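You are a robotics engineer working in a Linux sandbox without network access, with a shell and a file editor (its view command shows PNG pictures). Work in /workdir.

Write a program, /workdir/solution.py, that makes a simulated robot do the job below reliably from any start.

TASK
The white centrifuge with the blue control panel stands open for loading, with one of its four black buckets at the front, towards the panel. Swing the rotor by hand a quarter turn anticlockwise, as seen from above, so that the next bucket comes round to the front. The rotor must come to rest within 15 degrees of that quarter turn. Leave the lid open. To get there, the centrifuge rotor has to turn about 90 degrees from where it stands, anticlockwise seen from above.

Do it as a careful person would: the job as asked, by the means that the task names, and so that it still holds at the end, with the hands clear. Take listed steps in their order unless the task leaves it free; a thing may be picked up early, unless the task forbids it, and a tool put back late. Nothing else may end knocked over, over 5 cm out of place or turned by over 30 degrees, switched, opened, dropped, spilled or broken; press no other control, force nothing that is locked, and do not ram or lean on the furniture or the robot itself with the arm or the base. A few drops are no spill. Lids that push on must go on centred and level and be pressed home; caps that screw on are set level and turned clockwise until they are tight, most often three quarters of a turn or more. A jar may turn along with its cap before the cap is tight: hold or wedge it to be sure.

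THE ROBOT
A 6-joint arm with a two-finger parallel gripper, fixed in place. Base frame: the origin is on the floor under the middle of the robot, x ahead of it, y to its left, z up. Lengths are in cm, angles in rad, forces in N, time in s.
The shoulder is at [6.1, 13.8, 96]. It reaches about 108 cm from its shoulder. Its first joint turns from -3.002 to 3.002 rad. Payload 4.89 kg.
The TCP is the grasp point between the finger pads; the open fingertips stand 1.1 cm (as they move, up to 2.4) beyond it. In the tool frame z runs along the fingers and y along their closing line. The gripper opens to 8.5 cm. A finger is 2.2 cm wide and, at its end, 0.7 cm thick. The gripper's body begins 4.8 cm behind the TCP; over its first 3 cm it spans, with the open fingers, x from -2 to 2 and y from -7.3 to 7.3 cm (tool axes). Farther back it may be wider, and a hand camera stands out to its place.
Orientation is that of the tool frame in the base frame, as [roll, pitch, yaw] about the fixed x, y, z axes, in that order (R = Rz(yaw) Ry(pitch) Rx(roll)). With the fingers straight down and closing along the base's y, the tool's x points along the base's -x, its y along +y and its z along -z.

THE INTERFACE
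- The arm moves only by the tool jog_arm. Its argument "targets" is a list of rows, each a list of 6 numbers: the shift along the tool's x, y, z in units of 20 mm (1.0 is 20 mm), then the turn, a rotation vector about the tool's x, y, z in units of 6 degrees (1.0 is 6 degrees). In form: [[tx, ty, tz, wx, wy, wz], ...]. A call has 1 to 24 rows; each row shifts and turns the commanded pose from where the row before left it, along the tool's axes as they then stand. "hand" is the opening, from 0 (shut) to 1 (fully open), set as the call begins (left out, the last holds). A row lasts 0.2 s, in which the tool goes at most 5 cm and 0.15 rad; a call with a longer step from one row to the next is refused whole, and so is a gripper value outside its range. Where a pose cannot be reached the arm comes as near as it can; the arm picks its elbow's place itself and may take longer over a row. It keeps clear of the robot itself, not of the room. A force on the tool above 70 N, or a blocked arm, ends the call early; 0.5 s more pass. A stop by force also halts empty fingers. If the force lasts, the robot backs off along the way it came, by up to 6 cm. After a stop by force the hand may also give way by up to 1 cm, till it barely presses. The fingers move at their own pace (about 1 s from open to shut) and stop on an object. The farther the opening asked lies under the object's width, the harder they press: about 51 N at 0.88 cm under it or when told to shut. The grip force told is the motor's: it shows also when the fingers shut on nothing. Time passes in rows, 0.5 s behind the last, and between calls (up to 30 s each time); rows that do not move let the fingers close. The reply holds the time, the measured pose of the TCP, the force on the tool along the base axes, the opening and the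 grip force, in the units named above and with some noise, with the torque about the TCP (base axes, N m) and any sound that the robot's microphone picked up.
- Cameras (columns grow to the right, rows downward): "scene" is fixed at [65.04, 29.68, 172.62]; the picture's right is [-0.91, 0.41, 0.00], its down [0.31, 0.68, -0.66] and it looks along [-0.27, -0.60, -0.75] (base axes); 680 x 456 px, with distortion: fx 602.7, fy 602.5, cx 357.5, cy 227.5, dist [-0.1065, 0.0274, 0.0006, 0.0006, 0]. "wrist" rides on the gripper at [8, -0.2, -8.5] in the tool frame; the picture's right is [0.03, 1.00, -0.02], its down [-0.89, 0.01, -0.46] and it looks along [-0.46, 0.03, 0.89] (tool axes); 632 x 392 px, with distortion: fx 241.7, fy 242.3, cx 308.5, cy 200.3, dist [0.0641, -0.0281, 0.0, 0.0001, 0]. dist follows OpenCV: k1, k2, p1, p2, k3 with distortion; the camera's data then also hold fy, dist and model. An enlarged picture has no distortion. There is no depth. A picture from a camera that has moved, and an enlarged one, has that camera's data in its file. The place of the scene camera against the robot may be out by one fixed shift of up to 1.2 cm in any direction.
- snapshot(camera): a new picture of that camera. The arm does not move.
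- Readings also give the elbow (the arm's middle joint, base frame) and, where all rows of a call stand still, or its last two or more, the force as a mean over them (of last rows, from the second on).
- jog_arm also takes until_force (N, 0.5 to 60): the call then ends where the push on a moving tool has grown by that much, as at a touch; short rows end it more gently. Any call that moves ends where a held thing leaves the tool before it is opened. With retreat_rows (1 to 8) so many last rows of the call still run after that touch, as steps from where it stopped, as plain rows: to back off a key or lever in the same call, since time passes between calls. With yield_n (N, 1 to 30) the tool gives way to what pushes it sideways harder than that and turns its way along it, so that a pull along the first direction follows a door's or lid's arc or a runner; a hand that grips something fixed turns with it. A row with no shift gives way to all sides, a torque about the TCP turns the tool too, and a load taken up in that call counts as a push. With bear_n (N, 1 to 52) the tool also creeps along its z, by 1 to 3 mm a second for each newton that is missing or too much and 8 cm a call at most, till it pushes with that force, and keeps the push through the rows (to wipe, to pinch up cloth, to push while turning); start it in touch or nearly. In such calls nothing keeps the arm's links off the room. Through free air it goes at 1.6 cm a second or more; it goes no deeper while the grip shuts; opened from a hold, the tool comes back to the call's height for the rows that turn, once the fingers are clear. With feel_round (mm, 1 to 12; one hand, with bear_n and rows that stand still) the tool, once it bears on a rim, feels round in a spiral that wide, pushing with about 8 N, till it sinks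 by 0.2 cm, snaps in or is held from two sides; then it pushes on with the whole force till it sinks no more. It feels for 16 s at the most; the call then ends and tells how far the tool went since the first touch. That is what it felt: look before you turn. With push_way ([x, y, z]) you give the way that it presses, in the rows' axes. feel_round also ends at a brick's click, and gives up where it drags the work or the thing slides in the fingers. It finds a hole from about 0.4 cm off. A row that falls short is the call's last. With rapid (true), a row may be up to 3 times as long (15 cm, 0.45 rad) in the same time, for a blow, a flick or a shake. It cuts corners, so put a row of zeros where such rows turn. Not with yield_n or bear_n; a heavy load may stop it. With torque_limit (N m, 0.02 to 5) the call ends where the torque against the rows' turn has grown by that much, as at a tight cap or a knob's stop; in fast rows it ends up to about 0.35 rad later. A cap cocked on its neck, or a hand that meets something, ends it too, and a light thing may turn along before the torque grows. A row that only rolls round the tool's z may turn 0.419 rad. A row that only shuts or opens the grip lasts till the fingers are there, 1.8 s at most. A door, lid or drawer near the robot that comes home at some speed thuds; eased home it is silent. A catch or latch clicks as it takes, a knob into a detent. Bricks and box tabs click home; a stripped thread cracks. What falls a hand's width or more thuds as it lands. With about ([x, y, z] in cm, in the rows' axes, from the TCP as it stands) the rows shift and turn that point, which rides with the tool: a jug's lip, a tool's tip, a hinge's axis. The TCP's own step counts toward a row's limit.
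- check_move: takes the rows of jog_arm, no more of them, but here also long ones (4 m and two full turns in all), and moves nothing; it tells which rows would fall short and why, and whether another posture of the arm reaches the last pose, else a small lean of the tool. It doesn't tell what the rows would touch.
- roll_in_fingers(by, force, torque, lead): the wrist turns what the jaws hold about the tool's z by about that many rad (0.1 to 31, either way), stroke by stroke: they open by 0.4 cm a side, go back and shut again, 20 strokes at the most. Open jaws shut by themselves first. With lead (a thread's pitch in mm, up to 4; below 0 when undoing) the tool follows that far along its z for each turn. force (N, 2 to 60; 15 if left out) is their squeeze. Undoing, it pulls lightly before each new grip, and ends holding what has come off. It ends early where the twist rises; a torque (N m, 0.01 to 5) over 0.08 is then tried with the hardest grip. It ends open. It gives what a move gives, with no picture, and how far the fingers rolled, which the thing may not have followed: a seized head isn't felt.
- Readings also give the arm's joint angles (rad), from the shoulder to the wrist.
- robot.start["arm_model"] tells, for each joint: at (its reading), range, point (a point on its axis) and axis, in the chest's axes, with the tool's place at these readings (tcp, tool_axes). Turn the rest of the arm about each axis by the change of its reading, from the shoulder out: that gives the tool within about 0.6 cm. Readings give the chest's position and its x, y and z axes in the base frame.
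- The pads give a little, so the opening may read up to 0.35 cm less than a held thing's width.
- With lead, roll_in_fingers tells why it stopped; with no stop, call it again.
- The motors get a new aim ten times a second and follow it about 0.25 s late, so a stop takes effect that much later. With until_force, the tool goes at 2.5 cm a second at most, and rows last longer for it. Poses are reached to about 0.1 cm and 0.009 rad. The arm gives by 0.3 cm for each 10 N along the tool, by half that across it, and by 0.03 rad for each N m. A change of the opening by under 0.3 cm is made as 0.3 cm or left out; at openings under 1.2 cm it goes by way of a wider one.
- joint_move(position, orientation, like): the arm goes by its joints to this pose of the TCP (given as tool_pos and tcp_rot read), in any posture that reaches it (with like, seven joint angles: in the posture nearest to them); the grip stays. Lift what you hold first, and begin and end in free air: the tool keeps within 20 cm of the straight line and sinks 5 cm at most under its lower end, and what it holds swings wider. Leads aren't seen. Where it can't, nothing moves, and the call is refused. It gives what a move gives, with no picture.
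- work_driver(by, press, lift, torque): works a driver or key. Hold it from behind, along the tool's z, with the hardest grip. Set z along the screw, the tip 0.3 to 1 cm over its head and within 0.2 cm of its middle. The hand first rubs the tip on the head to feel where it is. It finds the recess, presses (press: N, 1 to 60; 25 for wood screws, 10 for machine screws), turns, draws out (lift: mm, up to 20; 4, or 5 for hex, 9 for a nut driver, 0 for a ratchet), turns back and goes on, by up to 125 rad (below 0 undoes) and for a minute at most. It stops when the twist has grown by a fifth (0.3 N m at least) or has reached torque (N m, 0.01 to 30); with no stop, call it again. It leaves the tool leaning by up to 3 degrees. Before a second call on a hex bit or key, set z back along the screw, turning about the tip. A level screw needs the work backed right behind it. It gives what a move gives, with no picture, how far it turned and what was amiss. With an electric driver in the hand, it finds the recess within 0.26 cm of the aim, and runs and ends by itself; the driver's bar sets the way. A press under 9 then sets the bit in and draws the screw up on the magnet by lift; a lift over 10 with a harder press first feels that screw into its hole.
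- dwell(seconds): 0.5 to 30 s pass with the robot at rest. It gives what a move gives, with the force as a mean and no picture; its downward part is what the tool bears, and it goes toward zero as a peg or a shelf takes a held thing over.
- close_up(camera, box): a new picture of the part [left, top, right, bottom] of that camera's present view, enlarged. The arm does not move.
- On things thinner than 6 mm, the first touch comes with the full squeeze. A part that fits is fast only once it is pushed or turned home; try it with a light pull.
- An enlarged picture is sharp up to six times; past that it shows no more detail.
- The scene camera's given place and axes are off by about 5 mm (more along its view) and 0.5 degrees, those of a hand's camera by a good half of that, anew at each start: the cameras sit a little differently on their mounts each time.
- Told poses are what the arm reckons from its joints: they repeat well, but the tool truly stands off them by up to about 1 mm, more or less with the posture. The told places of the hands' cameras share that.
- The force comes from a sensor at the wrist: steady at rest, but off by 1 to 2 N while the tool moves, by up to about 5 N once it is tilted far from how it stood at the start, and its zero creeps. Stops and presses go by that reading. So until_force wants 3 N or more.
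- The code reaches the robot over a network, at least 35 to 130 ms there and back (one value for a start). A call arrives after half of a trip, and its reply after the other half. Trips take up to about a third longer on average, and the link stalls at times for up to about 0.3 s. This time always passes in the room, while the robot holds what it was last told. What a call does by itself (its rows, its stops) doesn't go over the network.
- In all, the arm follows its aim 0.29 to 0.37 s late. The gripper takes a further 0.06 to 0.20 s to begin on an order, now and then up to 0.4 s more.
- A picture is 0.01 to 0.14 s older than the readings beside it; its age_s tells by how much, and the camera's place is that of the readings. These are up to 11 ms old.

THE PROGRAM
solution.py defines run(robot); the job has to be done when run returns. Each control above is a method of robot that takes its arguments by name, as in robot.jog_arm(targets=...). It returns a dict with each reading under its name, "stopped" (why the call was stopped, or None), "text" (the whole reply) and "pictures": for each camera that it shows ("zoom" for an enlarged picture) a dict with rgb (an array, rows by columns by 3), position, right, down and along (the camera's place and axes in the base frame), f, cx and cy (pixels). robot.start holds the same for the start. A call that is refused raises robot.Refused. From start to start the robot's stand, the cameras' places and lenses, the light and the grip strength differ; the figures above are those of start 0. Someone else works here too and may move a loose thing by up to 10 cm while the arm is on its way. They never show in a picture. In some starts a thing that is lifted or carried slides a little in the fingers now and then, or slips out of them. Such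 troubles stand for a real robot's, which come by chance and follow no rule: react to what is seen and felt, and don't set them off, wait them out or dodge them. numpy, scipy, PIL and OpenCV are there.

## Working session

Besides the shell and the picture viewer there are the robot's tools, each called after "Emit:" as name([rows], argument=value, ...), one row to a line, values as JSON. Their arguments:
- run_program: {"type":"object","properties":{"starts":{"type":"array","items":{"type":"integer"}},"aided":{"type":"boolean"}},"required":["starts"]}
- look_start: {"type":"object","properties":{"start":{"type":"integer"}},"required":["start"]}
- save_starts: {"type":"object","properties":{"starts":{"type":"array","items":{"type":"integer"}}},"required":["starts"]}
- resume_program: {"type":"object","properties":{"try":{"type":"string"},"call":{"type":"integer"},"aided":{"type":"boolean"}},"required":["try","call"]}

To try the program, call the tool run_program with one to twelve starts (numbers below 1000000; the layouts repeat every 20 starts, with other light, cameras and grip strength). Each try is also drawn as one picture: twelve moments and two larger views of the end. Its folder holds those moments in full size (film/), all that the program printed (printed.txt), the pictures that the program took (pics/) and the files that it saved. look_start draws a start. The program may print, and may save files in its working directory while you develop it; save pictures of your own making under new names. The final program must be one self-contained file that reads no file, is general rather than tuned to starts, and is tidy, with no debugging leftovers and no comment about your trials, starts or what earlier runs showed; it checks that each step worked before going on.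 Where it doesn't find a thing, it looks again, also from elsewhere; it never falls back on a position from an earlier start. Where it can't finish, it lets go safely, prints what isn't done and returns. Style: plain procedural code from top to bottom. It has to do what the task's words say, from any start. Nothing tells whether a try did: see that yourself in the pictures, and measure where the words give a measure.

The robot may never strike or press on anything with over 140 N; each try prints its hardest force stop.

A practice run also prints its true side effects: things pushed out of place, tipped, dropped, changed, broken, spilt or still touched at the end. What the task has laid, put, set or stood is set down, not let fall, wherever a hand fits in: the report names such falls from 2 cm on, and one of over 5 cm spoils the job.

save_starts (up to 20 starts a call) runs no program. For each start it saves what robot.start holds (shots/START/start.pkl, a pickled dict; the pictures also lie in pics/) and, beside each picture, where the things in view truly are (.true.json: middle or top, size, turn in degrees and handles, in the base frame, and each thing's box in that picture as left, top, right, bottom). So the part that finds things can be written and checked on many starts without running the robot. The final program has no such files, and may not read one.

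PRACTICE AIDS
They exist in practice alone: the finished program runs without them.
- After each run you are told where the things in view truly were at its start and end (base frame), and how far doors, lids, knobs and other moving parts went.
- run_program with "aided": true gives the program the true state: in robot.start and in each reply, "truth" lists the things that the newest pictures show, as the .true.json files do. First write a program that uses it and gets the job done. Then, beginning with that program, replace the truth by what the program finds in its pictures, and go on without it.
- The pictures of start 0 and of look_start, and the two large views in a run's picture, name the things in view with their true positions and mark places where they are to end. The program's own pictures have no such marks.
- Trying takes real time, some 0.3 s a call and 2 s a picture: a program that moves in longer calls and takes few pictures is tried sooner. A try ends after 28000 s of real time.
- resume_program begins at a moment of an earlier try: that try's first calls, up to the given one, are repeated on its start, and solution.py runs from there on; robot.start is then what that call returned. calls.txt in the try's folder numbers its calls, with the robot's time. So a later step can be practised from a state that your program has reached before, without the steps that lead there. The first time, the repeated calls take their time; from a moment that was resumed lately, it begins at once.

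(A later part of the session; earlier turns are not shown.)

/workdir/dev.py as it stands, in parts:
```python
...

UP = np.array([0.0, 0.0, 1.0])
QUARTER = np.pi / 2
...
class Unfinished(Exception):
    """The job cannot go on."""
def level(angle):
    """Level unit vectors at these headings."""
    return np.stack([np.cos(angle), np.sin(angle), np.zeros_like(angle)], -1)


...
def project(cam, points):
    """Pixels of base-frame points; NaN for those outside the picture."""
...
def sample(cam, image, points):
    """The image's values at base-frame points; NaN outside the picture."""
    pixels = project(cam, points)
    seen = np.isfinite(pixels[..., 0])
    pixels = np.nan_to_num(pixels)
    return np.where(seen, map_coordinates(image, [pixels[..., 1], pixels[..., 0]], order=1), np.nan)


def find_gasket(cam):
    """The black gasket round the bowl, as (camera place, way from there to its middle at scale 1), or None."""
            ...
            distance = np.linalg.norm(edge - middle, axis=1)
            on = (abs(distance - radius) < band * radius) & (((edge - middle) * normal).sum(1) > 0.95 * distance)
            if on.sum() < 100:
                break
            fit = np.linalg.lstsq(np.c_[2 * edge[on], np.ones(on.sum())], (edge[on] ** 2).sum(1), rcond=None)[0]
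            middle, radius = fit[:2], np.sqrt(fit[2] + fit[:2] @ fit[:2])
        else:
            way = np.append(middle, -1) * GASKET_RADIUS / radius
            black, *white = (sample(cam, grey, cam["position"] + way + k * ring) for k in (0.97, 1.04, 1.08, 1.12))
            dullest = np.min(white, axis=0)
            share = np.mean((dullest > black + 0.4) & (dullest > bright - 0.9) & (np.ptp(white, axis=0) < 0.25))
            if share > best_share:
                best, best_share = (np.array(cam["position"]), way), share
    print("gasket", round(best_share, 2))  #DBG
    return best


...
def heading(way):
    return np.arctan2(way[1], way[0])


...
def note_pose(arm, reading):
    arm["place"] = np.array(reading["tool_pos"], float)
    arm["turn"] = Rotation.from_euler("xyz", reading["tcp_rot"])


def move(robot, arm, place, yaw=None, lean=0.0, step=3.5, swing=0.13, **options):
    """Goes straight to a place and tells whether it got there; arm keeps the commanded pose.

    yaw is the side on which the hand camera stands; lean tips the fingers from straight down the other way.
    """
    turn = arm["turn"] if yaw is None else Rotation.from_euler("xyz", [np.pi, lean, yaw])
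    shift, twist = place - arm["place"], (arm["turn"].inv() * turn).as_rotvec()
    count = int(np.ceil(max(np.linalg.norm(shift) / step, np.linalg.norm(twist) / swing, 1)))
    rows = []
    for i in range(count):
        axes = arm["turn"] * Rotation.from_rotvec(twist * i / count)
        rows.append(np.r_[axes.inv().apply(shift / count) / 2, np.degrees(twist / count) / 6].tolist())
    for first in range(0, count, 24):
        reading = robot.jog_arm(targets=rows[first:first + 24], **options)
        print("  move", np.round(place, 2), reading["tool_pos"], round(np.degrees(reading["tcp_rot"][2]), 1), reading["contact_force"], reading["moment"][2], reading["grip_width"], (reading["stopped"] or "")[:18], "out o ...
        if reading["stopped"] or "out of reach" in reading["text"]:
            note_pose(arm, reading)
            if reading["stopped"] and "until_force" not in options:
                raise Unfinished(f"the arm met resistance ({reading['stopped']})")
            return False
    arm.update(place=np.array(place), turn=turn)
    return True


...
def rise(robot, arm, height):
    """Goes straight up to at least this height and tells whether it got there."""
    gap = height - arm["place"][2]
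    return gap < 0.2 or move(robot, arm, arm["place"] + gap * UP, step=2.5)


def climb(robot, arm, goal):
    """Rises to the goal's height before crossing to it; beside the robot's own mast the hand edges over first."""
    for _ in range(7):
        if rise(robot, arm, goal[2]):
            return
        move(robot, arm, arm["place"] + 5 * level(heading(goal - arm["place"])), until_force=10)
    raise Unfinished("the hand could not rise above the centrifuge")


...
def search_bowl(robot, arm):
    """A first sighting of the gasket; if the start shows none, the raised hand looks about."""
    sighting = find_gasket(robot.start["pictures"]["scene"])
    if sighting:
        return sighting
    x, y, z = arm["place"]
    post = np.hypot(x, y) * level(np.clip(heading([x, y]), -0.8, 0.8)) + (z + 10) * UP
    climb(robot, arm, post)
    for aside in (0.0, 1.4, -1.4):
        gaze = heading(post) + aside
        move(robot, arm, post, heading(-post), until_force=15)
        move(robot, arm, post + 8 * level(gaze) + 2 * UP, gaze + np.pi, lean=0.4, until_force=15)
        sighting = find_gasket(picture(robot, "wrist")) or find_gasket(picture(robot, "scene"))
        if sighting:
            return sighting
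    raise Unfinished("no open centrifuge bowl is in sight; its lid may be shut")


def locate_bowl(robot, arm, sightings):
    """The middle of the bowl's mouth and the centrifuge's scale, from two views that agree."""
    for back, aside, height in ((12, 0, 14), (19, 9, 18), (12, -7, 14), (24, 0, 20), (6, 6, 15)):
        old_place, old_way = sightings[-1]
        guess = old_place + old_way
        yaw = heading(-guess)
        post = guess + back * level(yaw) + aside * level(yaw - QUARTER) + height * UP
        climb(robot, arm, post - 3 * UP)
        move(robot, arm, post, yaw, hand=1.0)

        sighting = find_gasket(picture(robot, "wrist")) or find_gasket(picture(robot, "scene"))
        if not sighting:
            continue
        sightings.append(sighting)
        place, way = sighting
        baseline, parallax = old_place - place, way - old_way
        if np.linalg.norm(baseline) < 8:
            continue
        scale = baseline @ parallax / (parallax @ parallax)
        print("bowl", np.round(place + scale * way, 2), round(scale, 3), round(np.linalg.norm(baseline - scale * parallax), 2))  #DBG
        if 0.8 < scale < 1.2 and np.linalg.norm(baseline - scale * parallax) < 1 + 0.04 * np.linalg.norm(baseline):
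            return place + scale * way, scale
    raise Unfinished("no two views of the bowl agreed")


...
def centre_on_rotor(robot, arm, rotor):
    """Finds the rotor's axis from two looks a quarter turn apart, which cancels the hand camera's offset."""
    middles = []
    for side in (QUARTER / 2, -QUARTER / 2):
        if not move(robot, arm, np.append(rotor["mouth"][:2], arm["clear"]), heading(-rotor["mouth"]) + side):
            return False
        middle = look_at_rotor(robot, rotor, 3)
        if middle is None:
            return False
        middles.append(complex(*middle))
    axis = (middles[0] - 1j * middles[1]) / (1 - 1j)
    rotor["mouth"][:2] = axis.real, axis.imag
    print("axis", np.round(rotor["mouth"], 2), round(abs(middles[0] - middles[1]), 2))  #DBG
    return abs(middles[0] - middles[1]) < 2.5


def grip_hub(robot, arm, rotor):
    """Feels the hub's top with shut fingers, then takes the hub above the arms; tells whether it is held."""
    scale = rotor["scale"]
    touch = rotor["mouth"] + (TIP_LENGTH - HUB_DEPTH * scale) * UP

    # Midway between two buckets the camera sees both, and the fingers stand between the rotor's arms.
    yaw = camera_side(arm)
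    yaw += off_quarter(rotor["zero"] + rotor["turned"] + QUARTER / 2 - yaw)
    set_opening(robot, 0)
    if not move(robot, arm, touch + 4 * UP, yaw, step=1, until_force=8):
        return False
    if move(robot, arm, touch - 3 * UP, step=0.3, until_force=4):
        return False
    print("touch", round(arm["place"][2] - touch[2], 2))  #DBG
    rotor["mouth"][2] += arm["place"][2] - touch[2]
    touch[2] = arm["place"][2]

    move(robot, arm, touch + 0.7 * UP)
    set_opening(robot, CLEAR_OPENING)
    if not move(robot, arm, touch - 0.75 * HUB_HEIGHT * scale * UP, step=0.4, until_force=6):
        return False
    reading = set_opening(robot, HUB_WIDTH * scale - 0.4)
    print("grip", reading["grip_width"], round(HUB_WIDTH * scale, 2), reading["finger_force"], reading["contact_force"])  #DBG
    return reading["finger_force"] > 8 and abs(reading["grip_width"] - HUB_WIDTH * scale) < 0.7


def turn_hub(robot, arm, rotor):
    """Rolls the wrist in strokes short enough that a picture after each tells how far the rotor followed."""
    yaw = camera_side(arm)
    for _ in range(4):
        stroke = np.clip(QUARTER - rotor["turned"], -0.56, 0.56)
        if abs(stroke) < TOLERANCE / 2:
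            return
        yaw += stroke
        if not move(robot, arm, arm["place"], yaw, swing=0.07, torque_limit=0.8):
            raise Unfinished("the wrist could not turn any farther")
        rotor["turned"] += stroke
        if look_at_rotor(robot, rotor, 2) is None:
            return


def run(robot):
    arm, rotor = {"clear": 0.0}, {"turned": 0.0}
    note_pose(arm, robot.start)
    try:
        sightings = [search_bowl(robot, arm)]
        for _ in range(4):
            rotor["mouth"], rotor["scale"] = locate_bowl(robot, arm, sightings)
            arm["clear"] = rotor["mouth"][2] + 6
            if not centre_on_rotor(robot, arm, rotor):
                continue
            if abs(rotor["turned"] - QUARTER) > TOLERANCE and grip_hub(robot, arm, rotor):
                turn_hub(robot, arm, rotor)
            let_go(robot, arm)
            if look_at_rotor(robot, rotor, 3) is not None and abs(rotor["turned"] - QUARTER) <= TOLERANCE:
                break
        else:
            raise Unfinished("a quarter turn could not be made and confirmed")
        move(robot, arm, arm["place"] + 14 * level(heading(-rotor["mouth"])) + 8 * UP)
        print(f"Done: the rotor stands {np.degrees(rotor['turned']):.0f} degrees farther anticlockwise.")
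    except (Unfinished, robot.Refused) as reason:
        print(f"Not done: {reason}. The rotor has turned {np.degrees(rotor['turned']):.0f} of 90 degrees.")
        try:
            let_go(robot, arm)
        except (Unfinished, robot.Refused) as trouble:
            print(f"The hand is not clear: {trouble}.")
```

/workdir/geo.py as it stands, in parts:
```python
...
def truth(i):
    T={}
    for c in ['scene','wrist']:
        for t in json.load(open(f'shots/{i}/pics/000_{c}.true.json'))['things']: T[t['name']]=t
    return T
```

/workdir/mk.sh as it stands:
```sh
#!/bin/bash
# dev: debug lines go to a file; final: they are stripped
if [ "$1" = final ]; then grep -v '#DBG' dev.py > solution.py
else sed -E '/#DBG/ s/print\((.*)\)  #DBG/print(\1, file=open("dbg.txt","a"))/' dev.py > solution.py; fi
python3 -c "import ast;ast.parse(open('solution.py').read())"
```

Emit:
run_program(starts=[17,37,77,117])

```text
start 17: the program ran to its end; ended at 35 s after 13 calls; force stops 0; side effects: none; picture: runs/021_start17/film.png
truly, at the start (base frame, cm): centrifuge stop key middle [20.9, -29.3, 92.9], slid to -0.0 (shut 0.0, open 0.2); water bath heat dial middle [16.2, -59.5, 87.0], turned to 0.0 degrees (shut 0.0, open 170.0); centrifuge start key middle [24.2, -26.0, 92.9], slid to -0.0 (shut 0.0, open 0.2); tube cap middle [-3.0, -64.0, 92.0], turned -134.0 degrees; water bath power switch middle [13.1, -63.0, 86.7], turned to -11.0 degrees (shut -11.0, open 11.0); tube cap middle [-2.9, -68.7, 92.0], turned -134.0 degrees; sample tube middle [-3.0, -64.0, 87.2], turned -134.0 degrees; tube cap middle [-7.7, -68.8, 92.0], turned -134.0 degrees; sample tube middle [-2.9, -68.7, 87.2], turned -134.0 degrees; sample tube middle [-7.7,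 -68.8, 87.2], turned -134.0 degrees; tube cap middle [-7.6, -73.6, 92.0], turned -134.0 degrees; orange tube rack middle [-5.3, -68.8, 84.5], turned -134.0 degrees; centrifuge lid middle [48.4, -35.0, 103.1], turned to -0.0 degrees (shut 0.0, open 88.0); sample tube middle [-7.6, -73.6, 87.2], turned -134.0 degrees; water bath middle [29.9, -68.7, 88.8], turned -134.0 degrees; vortex mixer power switch middle [5.6, -81.2, 88.2], turned to -11.0 degrees (shut -11.0, open 11.0)
truly, at the end (base frame, cm): centrifuge lid middle [48.4, -35.0, 103.1], turned to -0.0 degrees (shut 0.0, open 88.0); centrifuge stop key middle [20.9, -29.3, 92.9], slid to -0.0 (shut 0.0, open 0.2); centrifuge start key middle [24.2, -26.0, 92.9], slid to -0.0 (shut 0.0, open 0.2); specimen cup middle [43.1, -68.0, 141.1], turned -128.0 degrees; centrifuge middle [45.7, -32.3, 91.6], turned -135.0 degrees; specimen cup middle [35.7, -75.7, 141.1], turned -142.0 degrees; water bath heat dial middle [16.2, -59.5, 87.0], turned to 0.0 degrees (shut 0.0, open 170.0); centrifuge time dial middle [40.6, -8.9, 93.2], turned to 0.0 degrees (shut 0.0, open 120.0)
truly, parts that move: centrifuge stop key slides from 0 (shut) to 2 (open) mm: -0 at the start, -0 to -0 on the way, -0 at the end; water bath heat dial turns from 0 (shut) to 170 (open) degrees: 0 at the start, 0 to 0 on the way, 0 at the end; centrifuge start key slides from 0 (shut) to 2 (open) mm: -0 at the start, -0 to -0 on the way, -0 at the end; water bath power switch turns from -11 (shut) to 11 (open) degrees: -11 at the start, -11 to -11 on the way, -11 at the end; centrifuge lid turns from 0 (shut) to 88 (open) degrees: -0 at the start, -0 to -0 on the way, -0 at the end; vortex mixer power switch turns from -11 (shut) to 11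 (open) degrees: -11 at the start, -11 to -11 on the way, -11 at the end; centrifuge time dial turns from 0 (shut) to 120 (open) degrees: 0 at the start, 0 to 0 on the way, 0 at the end
Not done: no open centrifuge bowl is in sight; its lid may be shut. The rotor has turned 0 of 90 degrees.

start 37: the program ran to its end; ended at 24 s after 13 calls; force stops 0; side effects: none; picture: runs/021_start37/film.png
truly, at the start (base frame, cm): centrifuge time dial middle [48.8, -18.3, 93.2], turned to 0.0 degrees (shut 0.0, open 120.0); centrifuge lid middle [58.6, -43.7, 103.1], turned to -0.0 degrees (shut 0.0, open 88.0); centrifuge middle [55.7, -41.3, 91.6], turned -130.0 degrees; centrifuge start key middle [33.7, -36.6, 92.9], slid to -0.0 (shut 0.0, open 0.2); centrifuge stop key middle [30.7, -40.2, 92.9], slid to -0.0 (shut 0.0, open 0.2)
truly, at the end (base frame, cm): centrifuge time dial middle [48.8, -18.3, 93.2], turned to 0.0 degrees (shut 0.0, open 120.0); centrifuge lid middle [58.6, -43.7, 103.1], turned to -0.0 degrees (shut 0.0, open 88.0); centrifuge middle [55.7, -41.3, 91.6], turned -130.0 degrees; centrifuge start key middle [33.7, -36.6, 92.9], slid to -0.0 (shut 0.0, open 0.2)
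truly, parts that move: centrifuge time dial turns from 0 (shut) to 120 (open) degrees: 0 at the start, 0 to 0 on the way, 0 at the end; centrifuge lid turns from 0 (shut) to 88 (open) degrees: -0 at the start, -0 to -0 on the way, -0 at the end; centrifuge start key slides from 0 (shut) to 2 (open) mm: -0 at the start, -0 to -0 on the way, -0 at the end; centrifuge stop key slides from 0 (shut) to 2 (open) mm: -0 at the start, -0 to -0 on the way, -0 at the end
Not done: no open centrifuge bowl is in sight; its lid may be shut. The rotor has turned 0 of 90 degrees.

start 77: the program ran to its end; ended at 25 s after 13 calls; force stops 0; side effects: none; picture: runs/021_start77/film.png
truly, at the start (base frame, cm): centrifuge time dial middle [56.2, -14.9, 93.2], turned to 0.0 degrees (shut 0.0, open 120.0); centrifuge start key middle [38.1, -30.2, 92.9], slid to -0.0 (shut 0.0, open 0.2); centrifuge stop key middle [34.5, -33.1, 92.9], slid to -0.0 (shut 0.0, open 0.2); centrifuge lid middle [61.2, -41.7, 103.1], turned to -0.0 degrees (shut 0.0, open 88.0); centrifuge middle [58.8, -38.7, 91.6], turned -141.0 degrees
truly, at the end (base frame, cm): centrifuge time dial middle [56.2, -14.9, 93.2], turned to 0.0 degrees (shut 0.0, open 120.0); centrifuge lid middle [61.2, -41.7, 103.1], turned to -0.0 degrees (shut 0.0, open 88.0); centrifuge start key middle [38.1, -30.2, 92.9], slid to -0.0 (shut 0.0, open 0.2); centrifuge stop key middle [34.5, -33.1, 92.9], slid to -0.0 (shut 0.0, open 0.2); centrifuge middle [58.8, -38.7, 91.6], turned -141.0 degrees
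truly, parts that move: centrifuge time dial turns from 0 (shut) to 120 (open) degrees: 0 at the start, 0 to 0 on the way, 0 at the end; centrifuge start key slides from 0 (shut) to 2 (open) mm: -0 at the start, -0 to -0 on the way, -0 at the end; centrifuge stop key slides from 0 (shut) to 2 (open) mm: -0 at the start, -0 to -0 on the way, -0 at the end; centrifuge lid turns from 0 (shut) to 88 (open) degrees: -0 at the start, -0 to -0 on the way, -0 at the end
Not done: no open centrifuge bowl is in sight; its lid may be shut. The rotor has turned 0 of 90 degrees.

start 117: the program ran to its end; ended at 20 s after 5 calls; force stops 1, the hardest at 99 N; side effects: centrifuge lid is still touched; picture: runs/021_start117/film.png
truly, at the start (base frame, cm): water bath heat dial middle [16.2, -59.5, 87.0], turned to 0.0 degrees (shut 0.0, open 170.0); water bath power switch middle [13.1, -63.0, 86.7], turned to -11.0 degrees (shut -11.0, open 11.0); tube cap middle [-3.0, -64.0, 92.0], turned -134.0 degrees; centrifuge stop key middle [22.6, -28.8, 92.9], slid to -0.0 (shut 0.0, open 0.2); tube cap middle [-2.9, -68.7, 92.0], turned -134.0 degrees; sample tube middle [-3.0, -64.0, 87.2], turned -134.0 degrees; water bath middle [29.9, -68.7, 88.8], turned -134.0 degrees; centrifuge start key middle [25.8, -25.4, 92.9], slid to -0.0 (shut 0.0, open 0.2); sample tube middle [-2.9, -68.7, 87.2], turned -134.0 degrees; tube cap middle [-7.7, -68.8, 92.0], turned -134.0 degrees; sample tube middle [-7.7, -68.8, 87.2], turned -134.0 degrees; tube cap middle [-7.6, -73.6, 92.0], turned -134.0 degrees; orange tube rack middle [-5.3, -68.8, 84.5], turned -134.0 degrees; vortex mixer power switch middle [5.6, -81.2, 88.2], turned to -11.0 degrees (shut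 -11.0, open 11.0); vortex eccentric middle [12.8, -84.8, 90.6], turned to 0.0 degrees (shut 0.0, open 360.0); sample tube middle [-7.6, -73.6, 87.2], turned -134.0 degrees
truly, at the end (base frame, cm): centrifuge lid middle [50.2, -34.1, 103.1], turned to -0.0 degrees (shut 0.0, open 88.0); centrifuge middle [47.4, -31.5, 91.6], turned -134.0 degrees; centrifuge start key middle [25.8, -25.4, 92.9], slid to -0.0 (shut 0.0, open 0.2); centrifuge cord middle [60.8, -69.5, 88.4]; centrifuge stop key middle [22.6, -28.8, 92.9], slid to -0.0 (shut 0.0, open 0.2); centrifuge plug middle [68.5, -74.3, 103.0], turned -134.0 degrees; centrifuge time dial middle [42.0, -8.1, 93.2], turned to 0.0 degrees (shut 0.0, open 120.0); water bath middle [29.9, -68.7, 88.8], turned -134.0 degrees
truly, parts that move: water bath heat dial turns from 0 (shut) to 170 (open) degrees: 0 at the start, 0 to 0 on the way, 0 at the end; water bath power switch turns from -11 (shut) to 11 (open) degrees: -11 at the start, -11 to -11 on the way, -11 at the end; centrifuge stop key slides from 0 (shut) to 2 (open) mm: -0 at the start, -0 to -0 on the way, -0 at the end; centrifuge start key slides from 0 (shut) to 2 (open) mm: -0 at the start, -0 to -0 on the way, -0 at the end; vortex mixer power switch turns from -11 (shut) to 11 (open) degrees: -11 at the start, -11 to -11 on the way, -11 at the end; vortex eccentric turns from 0 (shut) to 360 (open) degrees: 0 at the start, 0 to 0 on the way, 0 at the end; centrifuge lid turns from 0 (shut) to 88 (open) degrees: -0 at the start, -0 to -0 on the way, -0 at the end; centrifuge time dial turns from 0 (shut) to 120 (open) degrees: 0 at the start, 0 to 0 on the way, 0 at the end
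Not done: the arm met resistance (stopped in row 8: the force on the tool passed its limit at 99 N (the readings are from after the stop); the commanded pose is now the measured one). The rotor has turned 0 of 90 degrees.
```

View /workdir/runs/021_start117/film.png

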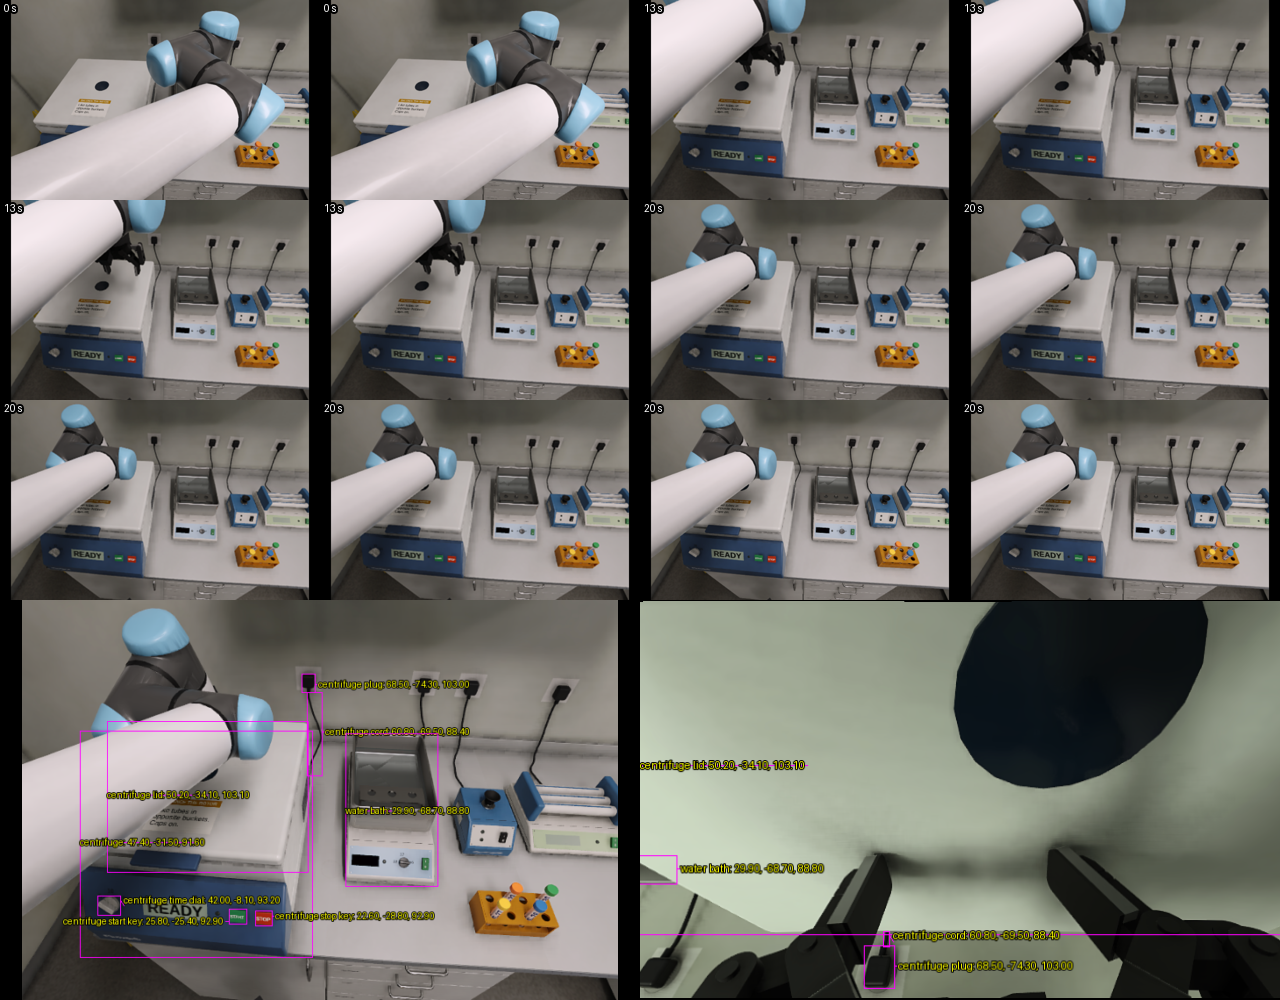

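```bash
cd /workdir && cat runs/021_start117/calls.txt; ls runs/021_start117/pics; cat > t6.py <<'E'
import sys,glob,json,cv2,numpy as np,dev
out=[]
for f in sorted(glob.glob(sys.argv[1]+'/pics/*.png')):
    c={a:(np.array(v) if isinstance(v,list) else v) for a,v in json.load(open(f[:-3]+'json')).items()}
    im=cv2.imread(f); c['rgb']=im[...,::-1]
    g=dev.find_gasket(c); print(f,c['position'],None if g is None else np.round(g[0]+g[1],1))
    if g:
        for p in dev.project(c,g[0]+g[1]+18.2*dev.level(np.linspace(0,6.28,90))):
            if np.isfinite(p[0]): cv2.circle(im,(int(p[0]),int(p[1])),1,(0,0,255),-1)
    out.append(cv2.resize(im,(640,420)))
while len(out)%2: out.append(out[0]*0)
cv2.imwrite('pics/t6.png',np.vstack([np.hstack(out[i:i+2]) for i in range(0,len(out),2)]))
E
python3 t6.py runs/021_start117
```

```text
1 1.8 s jog_arm
2 12.7 s jog_arm
3 16.8 s jog_arm
4 16.9 s snapshot
5 19.6 s jog_arm
000_scene.json
000_scene.png
000_wrist.json
000_wrist.png
005_wrist.json
005_wrist.png
gasket 0.42
runs/021_start117/pics/000_scene.png [ -1.65 -22.67 149.4 ] None
gasket 0.42
runs/021_start117/pics/000_wrist.png [  8.56 -51.12 114.95] None
gasket 0.46
runs/021_start117/pics/005_wrist.png [ 36.78 -36.98 123.45] [131.2 -18.4  -4.6]
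```

View /workdir/pics/t6.png

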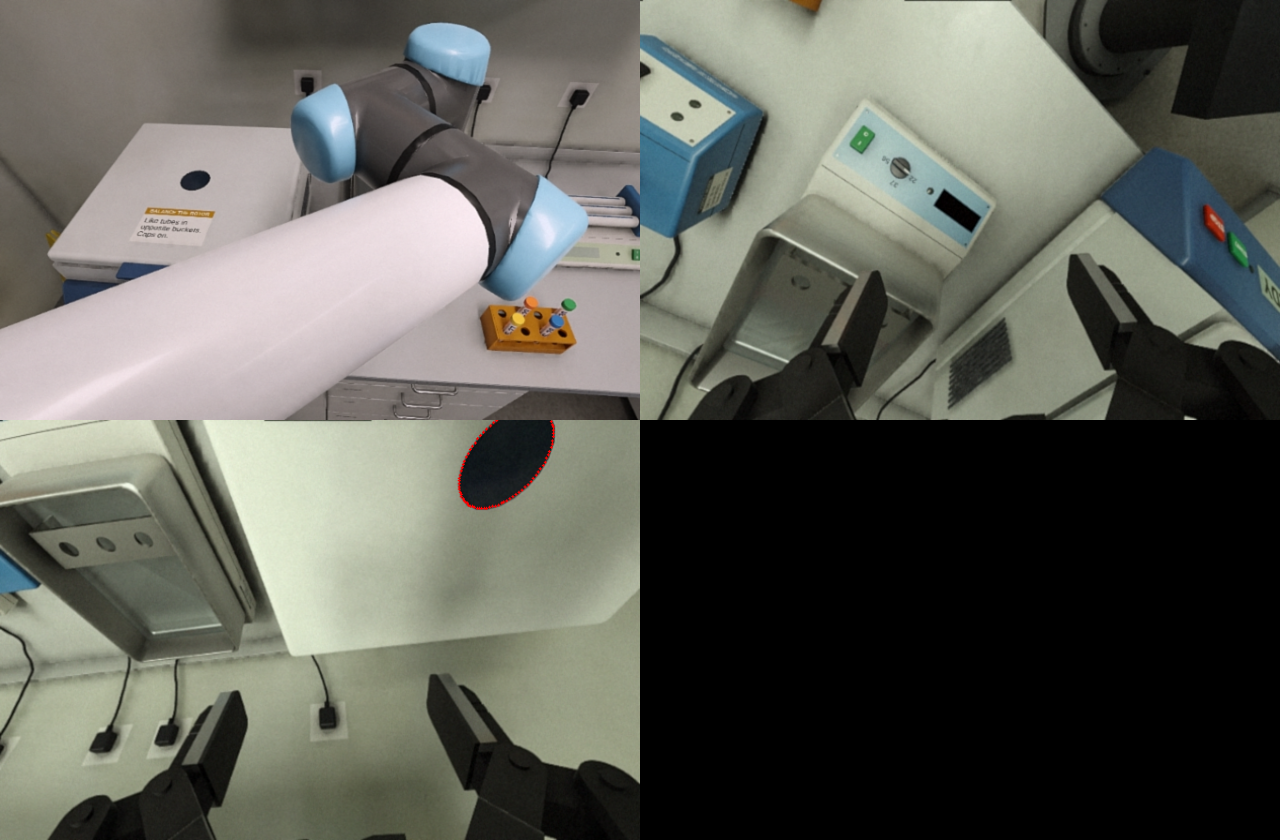

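```bash
cd /workdir && python3 - <<'E'
s=open('dev.py').read()
def rep(a,b):
    global s
    assert s.count(a)==1,(s.count(a),a)
    s=s.replace(a,b)
rep('''UP = np.array([0.0, 0.0, 1.0])''','''# A bowl that the arm can work in lies within these bounds, in cm.
REACH = 100
BENCH_HEIGHTS = (70, 150)

UP = np.array([0.0, 0.0, 1.0])''')
rep('''            black, *white = (sample(cam, grey, cam["position"] + way + k * ring) for k in (0.97, 1.04, 1.08, 1.12))
''','''            mouth = cam["position"] + way
            if np.hypot(*mouth[:2]) > REACH or not BENCH_HEIGHTS[0] < mouth[2] < BENCH_HEIGHTS[1]:
                continue
            black, *white = (sample(cam, grey, mouth + k * ring) for k in (0.97, 1.04, 1.08, 1.12))
''')
rep('''        if reading["stopped"] or "out of reach" in reading["text"]:
            note_pose(arm, reading)
            if reading["stopped"] and "until_force" not in options:
                raise Unfinished(f"the arm met resistance ({reading['stopped']})")
            return False
    arm.update(place=np.array(place), turn=turn)
    return True
''','''        arm["stopped"] = reading["stopped"]
        if reading["stopped"] or "out of reach" in reading["text"]:
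            note_pose(arm, reading)
            return False
    arm.update(place=np.array(place), turn=turn)
    return True


def travel(robot, arm, place, yaw=None, **options):
    """A move through what should be free air; at a touch the hand backs off and the job ends."""
    back = arm["place"] - place
    arrived = move(robot, arm, place, yaw, until_force=15, **options)
    if arm["stopped"]:
        move(robot, arm, arm["place"] + 3 * back / max(np.linalg.norm(back), 3), step=0.5)
        raise Unfinished("the arm touched something on its way")
    return arrived
''')
rep('''move(robot, arm, arm["place"] + gap * UP, step=2.5)''','''travel(robot, arm, arm["place"] + gap * UP, step=2.5)''')
rep('''move(robot, arm, arm["place"] + 5 * level(heading(goal - arm["place"])), until_force=10)''','''travel(robot, arm, arm["place"] + 5 * level(heading(goal - arm["place"])))''')
rep('''move(robot, arm, post, heading(-post), until_force=15)''','''travel(robot, arm, post, heading(-post))''')
rep('''move(robot, arm, post + 8 * level(gaze) + 2 * UP, gaze + np.pi, lean=0.4, until_force=15)''','''travel(robot, arm, post + 8 * level(gaze) + 2 * UP, gaze + np.pi, lean=0.4)''')
rep('''move(robot, arm, post, yaw, hand=1.0)''','''travel(robot, arm, post, yaw, hand=1.0)''')
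rep('''move(robot, arm, np.append(rotor["mouth"][:2]''','''travel(robot, arm, np.append(rotor["mouth"][:2]''')
rep('''move(robot, arm, arm["place"] + 14 * level''','''travel(robot, arm, arm["place"] + 14 * level''')
rep('''    if move(robot, arm, touch - 3 * UP, step=0.3, until_force=4):
        return False
''','''    move(robot, arm, touch - 3 * UP, step=0.3, until_force=4)
    if not arm["stopped"]:
        return False
''')
rep('''"the wrist could not turn any farther"''','''"the rotor or the wrist would not turn any farther"''')
open('dev.py','w').write(s)
E
python3 t6.py runs/021_start117; cat > t7.py <<'E'
import pickle,glob,numpy as np,geo,solution as S
from multiprocessing import Pool
def f(i):
    s=pickle.load(open(f'shots/{i}/start.pkl','rb')); T=geo.truth(i); g=S.find_gasket(s['pictures']['scene'])
    if g is None: return i,None
    c=np.array(T['centrifuge rotor']['centre']) if 'centrifuge rotor' in T else np.zeros(3)
    return i,np.round(g[0]+g[1]-c,1)
if __name__=='__main__':
    R=Pool(4).map(f,sorted(int(p.split('/')[1]) for p in glob.glob('shots/*')))
    print('none:',[i for i,r in R if r is None]); E=np.array([r for i,r in R if r is not None]); print(len(E),E.min(0),E.max(0))
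E
./mk.sh final; python3 t7.py
```

```text
gasket 0.42
runs/021_start117/pics/000_scene.png [ -1.65 -22.67 149.4 ] None
gasket 0.42
runs/021_start117/pics/000_wrist.png [  8.56 -51.12 114.95] None
gasket 0.42
runs/021_start117/pics/005_wrist.png [ 36.78 -36.98 123.45] None
none: [17, 37, 77, 117]
76 [-3.7 -4.3  6.3] [ 3.1  3.5 16.2]
```

Emit:
run_program(starts=[117,23,62,49])

```text
start 117: the program ran to its end; ended at 38 s after 13 calls; force stops 0; side effects: none; picture: runs/022_start117/film.png
truly, at the start (base frame, cm): water bath heat dial middle [16.2, -59.5, 87.0], turned to 0.0 degrees (shut 0.0, open 170.0); water bath power switch middle [13.1, -63.0, 86.7], turned to -11.0 degrees (shut -11.0, open 11.0); tube cap middle [-3.0, -64.0, 92.0], turned -134.0 degrees; centrifuge stop key middle [22.6, -28.8, 92.9], slid to -0.0 (shut 0.0, open 0.2); tube cap middle [-2.9, -68.7, 92.0], turned -134.0 degrees; sample tube middle [-3.0, -64.0, 87.2], turned -134.0 degrees; water bath middle [29.9, -68.7, 88.8], turned -134.0 degrees; centrifuge start key middle [25.8, -25.4, 92.9], slid to -0.0 (shut 0.0, open 0.2); sample tube middle [-2.9, -68.7, 87.2], turned -134.0 degrees; tube cap middle [-7.7, -68.8, 92.0], turned -134.0 degrees; sample tube middle [-7.7, -68.8, 87.2], turned -134.0 degrees; tube cap middle [-7.6, -73.6, 92.0], turned -134.0 degrees; orange tube rack middle [-5.3, -68.8, 84.5], turned -134.0 degrees; vortex mixer power switch middle [5.6, -81.2, 88.2], turned to -11.0 degrees (shut -11.0, open 11.0); vortex eccentric middle [12.8, -84.8, 90.6], turned to 0.0 degrees (shut 0.0, open 360.0); sample tube middle [-7.6, -73.6, 87.2], turned -134.0 degrees
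truly, at the end (base frame, cm): centrifuge lid middle [50.2, -34.1, 103.1], turned to -0.0 degrees (shut 0.0, open 88.0); centrifuge stop key middle [22.6, -28.8, 92.9], slid to -0.0 (shut 0.0, open 0.2); centrifuge start key middle [25.8, -25.4, 92.9], slid to -0.0 (shut 0.0, open 0.2); centrifuge middle [47.4, -31.5, 91.6], turned -134.0 degrees; water bath heat dial middle [16.2, -59.5, 87.0], turned to 0.0 degrees (shut 0.0, open 170.0); water bath middle [29.9, -68.7, 88.8], turned -134.0 degrees; water bath power switch middle [13.1, -63.0, 86.7], turned to -11.0 degrees (shut -11.0, open 11.0)
truly, parts that move: water bath heat dial turns from 0 (shut) to 170 (open) degrees: 0 at the start, 0 to 0 on the way, 0 at the end; water bath power switch turns from -11 (shut) to 11 (open) degrees: -11 at the start, -11 to -11 on the way, -11 at the end; centrifuge stop key slides from 0 (shut) to 2 (open) mm: -0 at the start, -0 to -0 on the way, -0 at the end; centrifuge start key slides from 0 (shut) to 2 (open) mm: -0 at the start, -0 to -0 on the way, -0 at the end; vortex mixer power switch turns from -11 (shut) to 11 (open) degrees: -11 at the start, -11 to -11 on the way, -11 at the end; vortex eccentric turns from 0 (shut) to 360 (open) degrees: 0 at the start, 0 to 0 on the way, 0 at the end; centrifuge lid turns from 0 (shut) to 88 (open) degrees: -0 at the start, -0 to -0 on the way, -0 at the end; centrifuge time dial turns from 0 (shut) to 120 (open) degrees: 0 at the start, 0 to 0 on the way, 0 at the end
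Not done: no open centrifuge bowl is in sight; its lid may be shut. The rotor has turned 0 of 90 degrees.

start 23: the program ran to its end; ended at 79 s after 28 calls; force stops 0; side effects: none; picture: runs/022_start23/film.png
truly, at the start (base frame, cm): centrifuge rotor middle [54.9, -40.8, 105.7], turned to -0.0 degrees (shut 0.0, open 360.0); water bath heat dial middle [5.2, -60.8, 101.0], turned to -0.0 degrees (shut 0.0, open 170.0); centrifuge stop key middle [24.7, -30.9, 107.7], slid to -0.0 (shut 0.0, open 0.3); water bath power switch middle [1.2, -64.2, 100.7], turned to -11.0 degrees (shut -11.0, open 11.0); water bath middle [19.1, -73.1, 103.0], turned -141.0 degrees
truly, at the end (base frame, cm): centrifuge rotor middle [54.9, -40.8, 105.7], turned to 90.0 degrees (shut 0.0, open 360.0); centrifuge middle [52.2, -37.3, 106.2], turned -141.0 degrees; centrifuge start key middle [28.8, -27.6, 107.7], slid to -0.0 (shut 0.0, open 0.3); centrifuge stop key middle [24.7, -30.9, 107.7], slid to -0.0 (shut 0.0, open 0.3); centrifuge time dial middle [49.3, -10.5, 108.0], turned to 0.0 degrees (shut 0.0, open 120.0); centrifuge lid middle [68.7, -57.9, 139.1], turned to 88.0 degrees (shut 0.0, open 88.0)
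truly, parts that move: centrifuge rotor turns from 0 (shut) to 360 (open) degrees: -0 at the start, -0 to 90.1 on the way, 90 at the end; water bath heat dial turns from 0 (shut) to 170 (open) degrees: -0 at the start, -0 to -0 on the way, -0 at the end; centrifuge stop key slides from 0 (shut) to 3 (open) mm: -0 at the start, -0 to -0 on the way, -0 at the end; water bath power switch turns from -11 (shut) to 11 (open) degrees: -11 at the start, -11 to -11 on the way, -11 at the end; centrifuge lid turns from 0 (shut) to 88 (open) degrees: 88 at the start, 88 to 88 on the way, 88 at the end; centrifuge time dial turns from 0 (shut) to 120 (open) degrees: 0 at the start, 0 to 0 on the way, 0 at the end; centrifuge start key slides from 0 (shut) to 3 (open) mm: -0 at the start, -0 to -0 on the way, -0 at the end
Done: the rotor stands 90 degrees farther anticlockwise.

start 62: the program ran to its end; ended at 75 s after 30 calls; force stops 0; side effects: none; picture: runs/022_start62/film.png
truly, at the start (base frame, cm): centrifuge rotor middle [50.7, -48.8, 105.8], turned to -0.0 degrees (shut 0.0, open 360.0); centrifuge stop key middle [19.3, -42.3, 107.8], slid to -0.0 (shut 0.0, open 0.3); centrifuge start key middle [23.0, -38.5, 107.8], slid to -0.0 (shut 0.0, open 0.3); water bath heat dial middle [3.2, -74.5, 101.0], turned to -0.0 degrees (shut 0.0, open 170.0); water bath power switch middle [-0.4, -78.4, 100.7], turned to -11.0 degrees (shut -11.0, open 11.0)
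truly, at the end (base frame, cm): centrifuge rotor middle [50.7, -48.8, 105.8], turned to 90.4 degrees (shut 0.0, open 360.0); centrifuge middle [47.5, -45.6, 106.3], turned -135.0 degrees; centrifuge start key middle [23.0, -38.5, 107.8], slid to -0.0 (shut 0.0, open 0.3); centrifuge time dial middle [41.6, -19.1, 108.1], turned to 0.0 degrees (shut 0.0, open 120.0); centrifuge stop key middle [19.3, -42.3, 107.8], slid to -0.0 (shut 0.0, open 0.3); centrifuge lid middle [66.5, -64.3, 139.5], turned to 88.0 degrees (shut 0.0, open 88.0)
truly, parts that move: centrifuge rotor turns from 0 (shut) to 360 (open) degrees: -0 at the start, -0 to 90.4 on the way, 90.4 at the end; centrifuge stop key slides from 0 (shut) to 3 (open) mm: -0 at the start, -0 to -0 on the way, -0 at the end; centrifuge start key slides from 0 (shut) to 3 (open) mm: -0 at the start, -0 to -0 on the way, -0 at the end; water bath heat dial turns from 0 (shut) to 170 (open) degrees: -0 at the start, -0 to -0 on the way, -0 at the end; water bath power switch turns from -11 (shut) to 11 (open) degrees: -11 at the start, -11 to -11 on the way, -11 at the end; centrifuge time dial turns from 0 (shut) to 120 (open) degrees: 0 at the start, 0 to 0 on the way, 0 at the end; centrifuge lid turns from 0 (shut) to 88 (open) degrees: 88 at the start, 88 to 88 on the way, 88 at the end
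Done: the rotor stands 90 degrees farther anticlockwise.

start 49: the program ran to its end; ended at 66 s after 24 calls; force stops 0; side effects: none; picture: runs/022_start49/film.png
truly, at the start (base frame, cm): centrifuge rotor middle [55.5, -37.8, 95.6], turned to -0.0 degrees (shut 0.0, open 360.0); water bath heat dial middle [10.6, -56.7, 91.3], turned to -0.0 degrees (shut 0.0, open 170.0); water bath power switch middle [7.0, -59.8, 91.0], turned to -11.0 degrees (shut -11.0, open 11.0); tube cap middle [-10.3, -60.7, 97.1], turned -140.0 degrees; tube cap middle [-10.7, -65.5, 97.1], turned -140.0 degrees; sample tube middle [-10.3, -60.7, 91.8], turned -140.0 degrees; centrifuge stop key middle [28.0, -29.2, 97.4], slid to -0.0 (shut 0.0, open 0.2); water bath middle [23.4, -67.6, 93.2], turned -140.0 degrees; sample tube middle [-10.7, -65.5, 91.8], turned -140.0 degrees; tube cap middle [-15.6, -65.1, 97.1], turned -140.0 degrees; centrifuge start key middle [31.6, -26.1, 97.4], slid to -0.0 (shut 0.0, open 0.2); sample tube middle [-15.6, -65.1, 91.8], turned -140.0 degrees; tube cap middle [-16.1, -69.9, 97.1], turned -140.0 degrees; orange tube rack middle [-13.2, -65.3, 88.9], turned -140.0 degrees; vortex cup middle [3.1, -83.3, 96.9], slid to -0.0 (shut 0.0, open 0.4); vortex mixer power switch middle [-3.9, -78.7, 92.5], turned to -11.0 degrees (shut -11.0, open 11.0)
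truly, at the end (base frame, cm): centrifuge rotor middle [55.5, -37.8, 95.6], turned to 90.3 degrees (shut 0.0, open 360.0); centrifuge start key middle [31.6, -26.1, 97.4], slid to -0.0 (shut 0.0, open 0.2); centrifuge middle [53.0, -34.7, 96.0], turned -140.0 degrees; centrifuge stop key middle [28.0, -29.2, 97.4], slid to -0.0 (shut 0.0, open 0.2); centrifuge time dial middle [50.0, -10.3, 97.7], turned to 0.0 degrees (shut 0.0, open 120.0); centrifuge lid middle [68.3, -53.1, 126.0], turned to 88.0 degrees (shut 0.0, open 88.0)
truly, parts that move: centrifuge rotor turns from 0 (shut) to 360 (open) degrees: -0 at the start, -0 to 90.3 on the way, 90.3 at the end; water bath heat dial turns from 0 (shut) to 170 (open) degrees: -0 at the start, -0 to -0 on the way, -0 at the end; water bath power switch turns from -11 (shut) to 11 (open) degrees: -11 at the start, -11 to -11 on the way, -11 at the end; centrifuge stop key slides from 0 (shut) to 2 (open) mm: -0 at the start, -0 to -0 on the way, -0 at the end; centrifuge start key slides from 0 (shut) to 2 (open) mm: -0 at the start, -0 to -0 on the way, -0 at the end; vortex cup slides from 0 (shut) to 4 (open) mm: -0 at the start, -0 to -0 on the way, -0 at the end; vortex mixer power switch turns from -11 (shut) to 11 (open) degrees: -11 at the start, -11 to -11 on the way, -11 at the end; centrifuge lid turns from 0 (shut) to 88 (open) degrees: 88 at the start, 88 to 88 on the way, 88 at the end
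Done: the rotor stands 90 degrees farther anticlockwise.
```

```bash
cd /workdir && ./mk.sh final && printf '\nREACH, BENCH_HEIGHTS = 1000, (-100, 300)\n' >> solution.py
```

```text
(no output)
```

Emit:
run_program(starts=[117])

```text
start 117: the program ran to its end; ended at 31 s after 6 calls; force stops 0; side effects: none; picture: runs/023_start117/film.png
truly, at the start (base frame, cm): water bath heat dial middle [16.2, -59.5, 87.0], turned to 0.0 degrees (shut 0.0, open 170.0); water bath power switch middle [13.1, -63.0, 86.7], turned to -11.0 degrees (shut -11.0, open 11.0); tube cap middle [-3.0, -64.0, 92.0], turned -134.0 degrees; centrifuge stop key middle [22.6, -28.8, 92.9], slid to -0.0 (shut 0.0, open 0.2); tube cap middle [-2.9, -68.7, 92.0], turned -134.0 degrees; sample tube middle [-3.0, -64.0, 87.2], turned -134.0 degrees; water bath middle [29.9, -68.7, 88.8], turned -134.0 degrees; centrifuge start key middle [25.8, -25.4, 92.9], slid to -0.0 (shut 0.0, open 0.2); sample tube middle [-2.9, -68.7, 87.2], turned -134.0 degrees; tube cap middle [-7.7, -68.8, 92.0], turned -134.0 degrees; sample tube middle [-7.7, -68.8, 87.2], turned -134.0 degrees; tube cap middle [-7.6, -73.6, 92.0], turned -134.0 degrees; orange tube rack middle [-5.3, -68.8, 84.5], turned -134.0 degrees; vortex mixer power switch middle [5.6, -81.2, 88.2], turned to -11.0 degrees (shut -11.0, open 11.0); vortex eccentric middle [12.8, -84.8, 90.6], turned to 0.0 degrees (shut 0.0, open 360.0); sample tube middle [-7.6, -73.6, 87.2], turned -134.0 degrees
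truly, at the end (base frame, cm): centrifuge lid middle [50.2, -34.1, 103.1], turned to -0.0 degrees (shut 0.0, open 88.0); centrifuge middle [47.4, -31.5, 91.6], turned -134.0 degrees; centrifuge start key middle [25.8, -25.4, 92.9], slid to -0.0 (shut 0.0, open 0.2); centrifuge stop key middle [22.6, -28.8, 92.9], slid to -0.0 (shut 0.0, open 0.2); centrifuge cord middle [60.8, -69.5, 88.4]; centrifuge plug middle [68.5, -74.3, 103.0], turned -134.0 degrees; centrifuge time dial middle [42.0, -8.1, 93.2], turned to 0.0 degrees (shut 0.0, open 120.0); water bath middle [29.9, -68.7, 88.8], turned -134.0 degrees; water bath heat dial middle [16.2, -59.5, 87.0], turned to 0.0 degrees (shut 0.0, open 170.0)
truly, parts that move: water bath heat dial turns from 0 (shut) to 170 (open) degrees: 0 at the start, 0 to 0 on the way, 0 at the end; water bath power switch turns from -11 (shut) to 11 (open) degrees: -11 at the start, -11 to -11 on the way, -11 at the end; centrifuge stop key slides from 0 (shut) to 2 (open) mm: -0 at the start, -0 to -0 on the way, -0 at the end; centrifuge start key slides from 0 (shut) to 2 (open) mm: -0 at the start, -0 to -0 on the way, -0 at the end; vortex mixer power switch turns from -11 (shut) to 11 (open) degrees: -11 at the start, -11 to -11 on the way, -11 at the end; vortex eccentric turns from 0 (shut) to 360 (open) degrees: 0 at the start, 0 to 0 on the way, 0 at the end; centrifuge lid turns from 0 (shut) to 88 (open) degrees: -0 at the start, -0 to -0 on the way, -0 at the end; centrifuge time dial turns from 0 (shut) to 120 (open) degrees: 0 at the start, 0 to 0 on the way, 0 at the end
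Not done: the arm touched something on its way. The rotor has turned 0 of 90 degrees.
```

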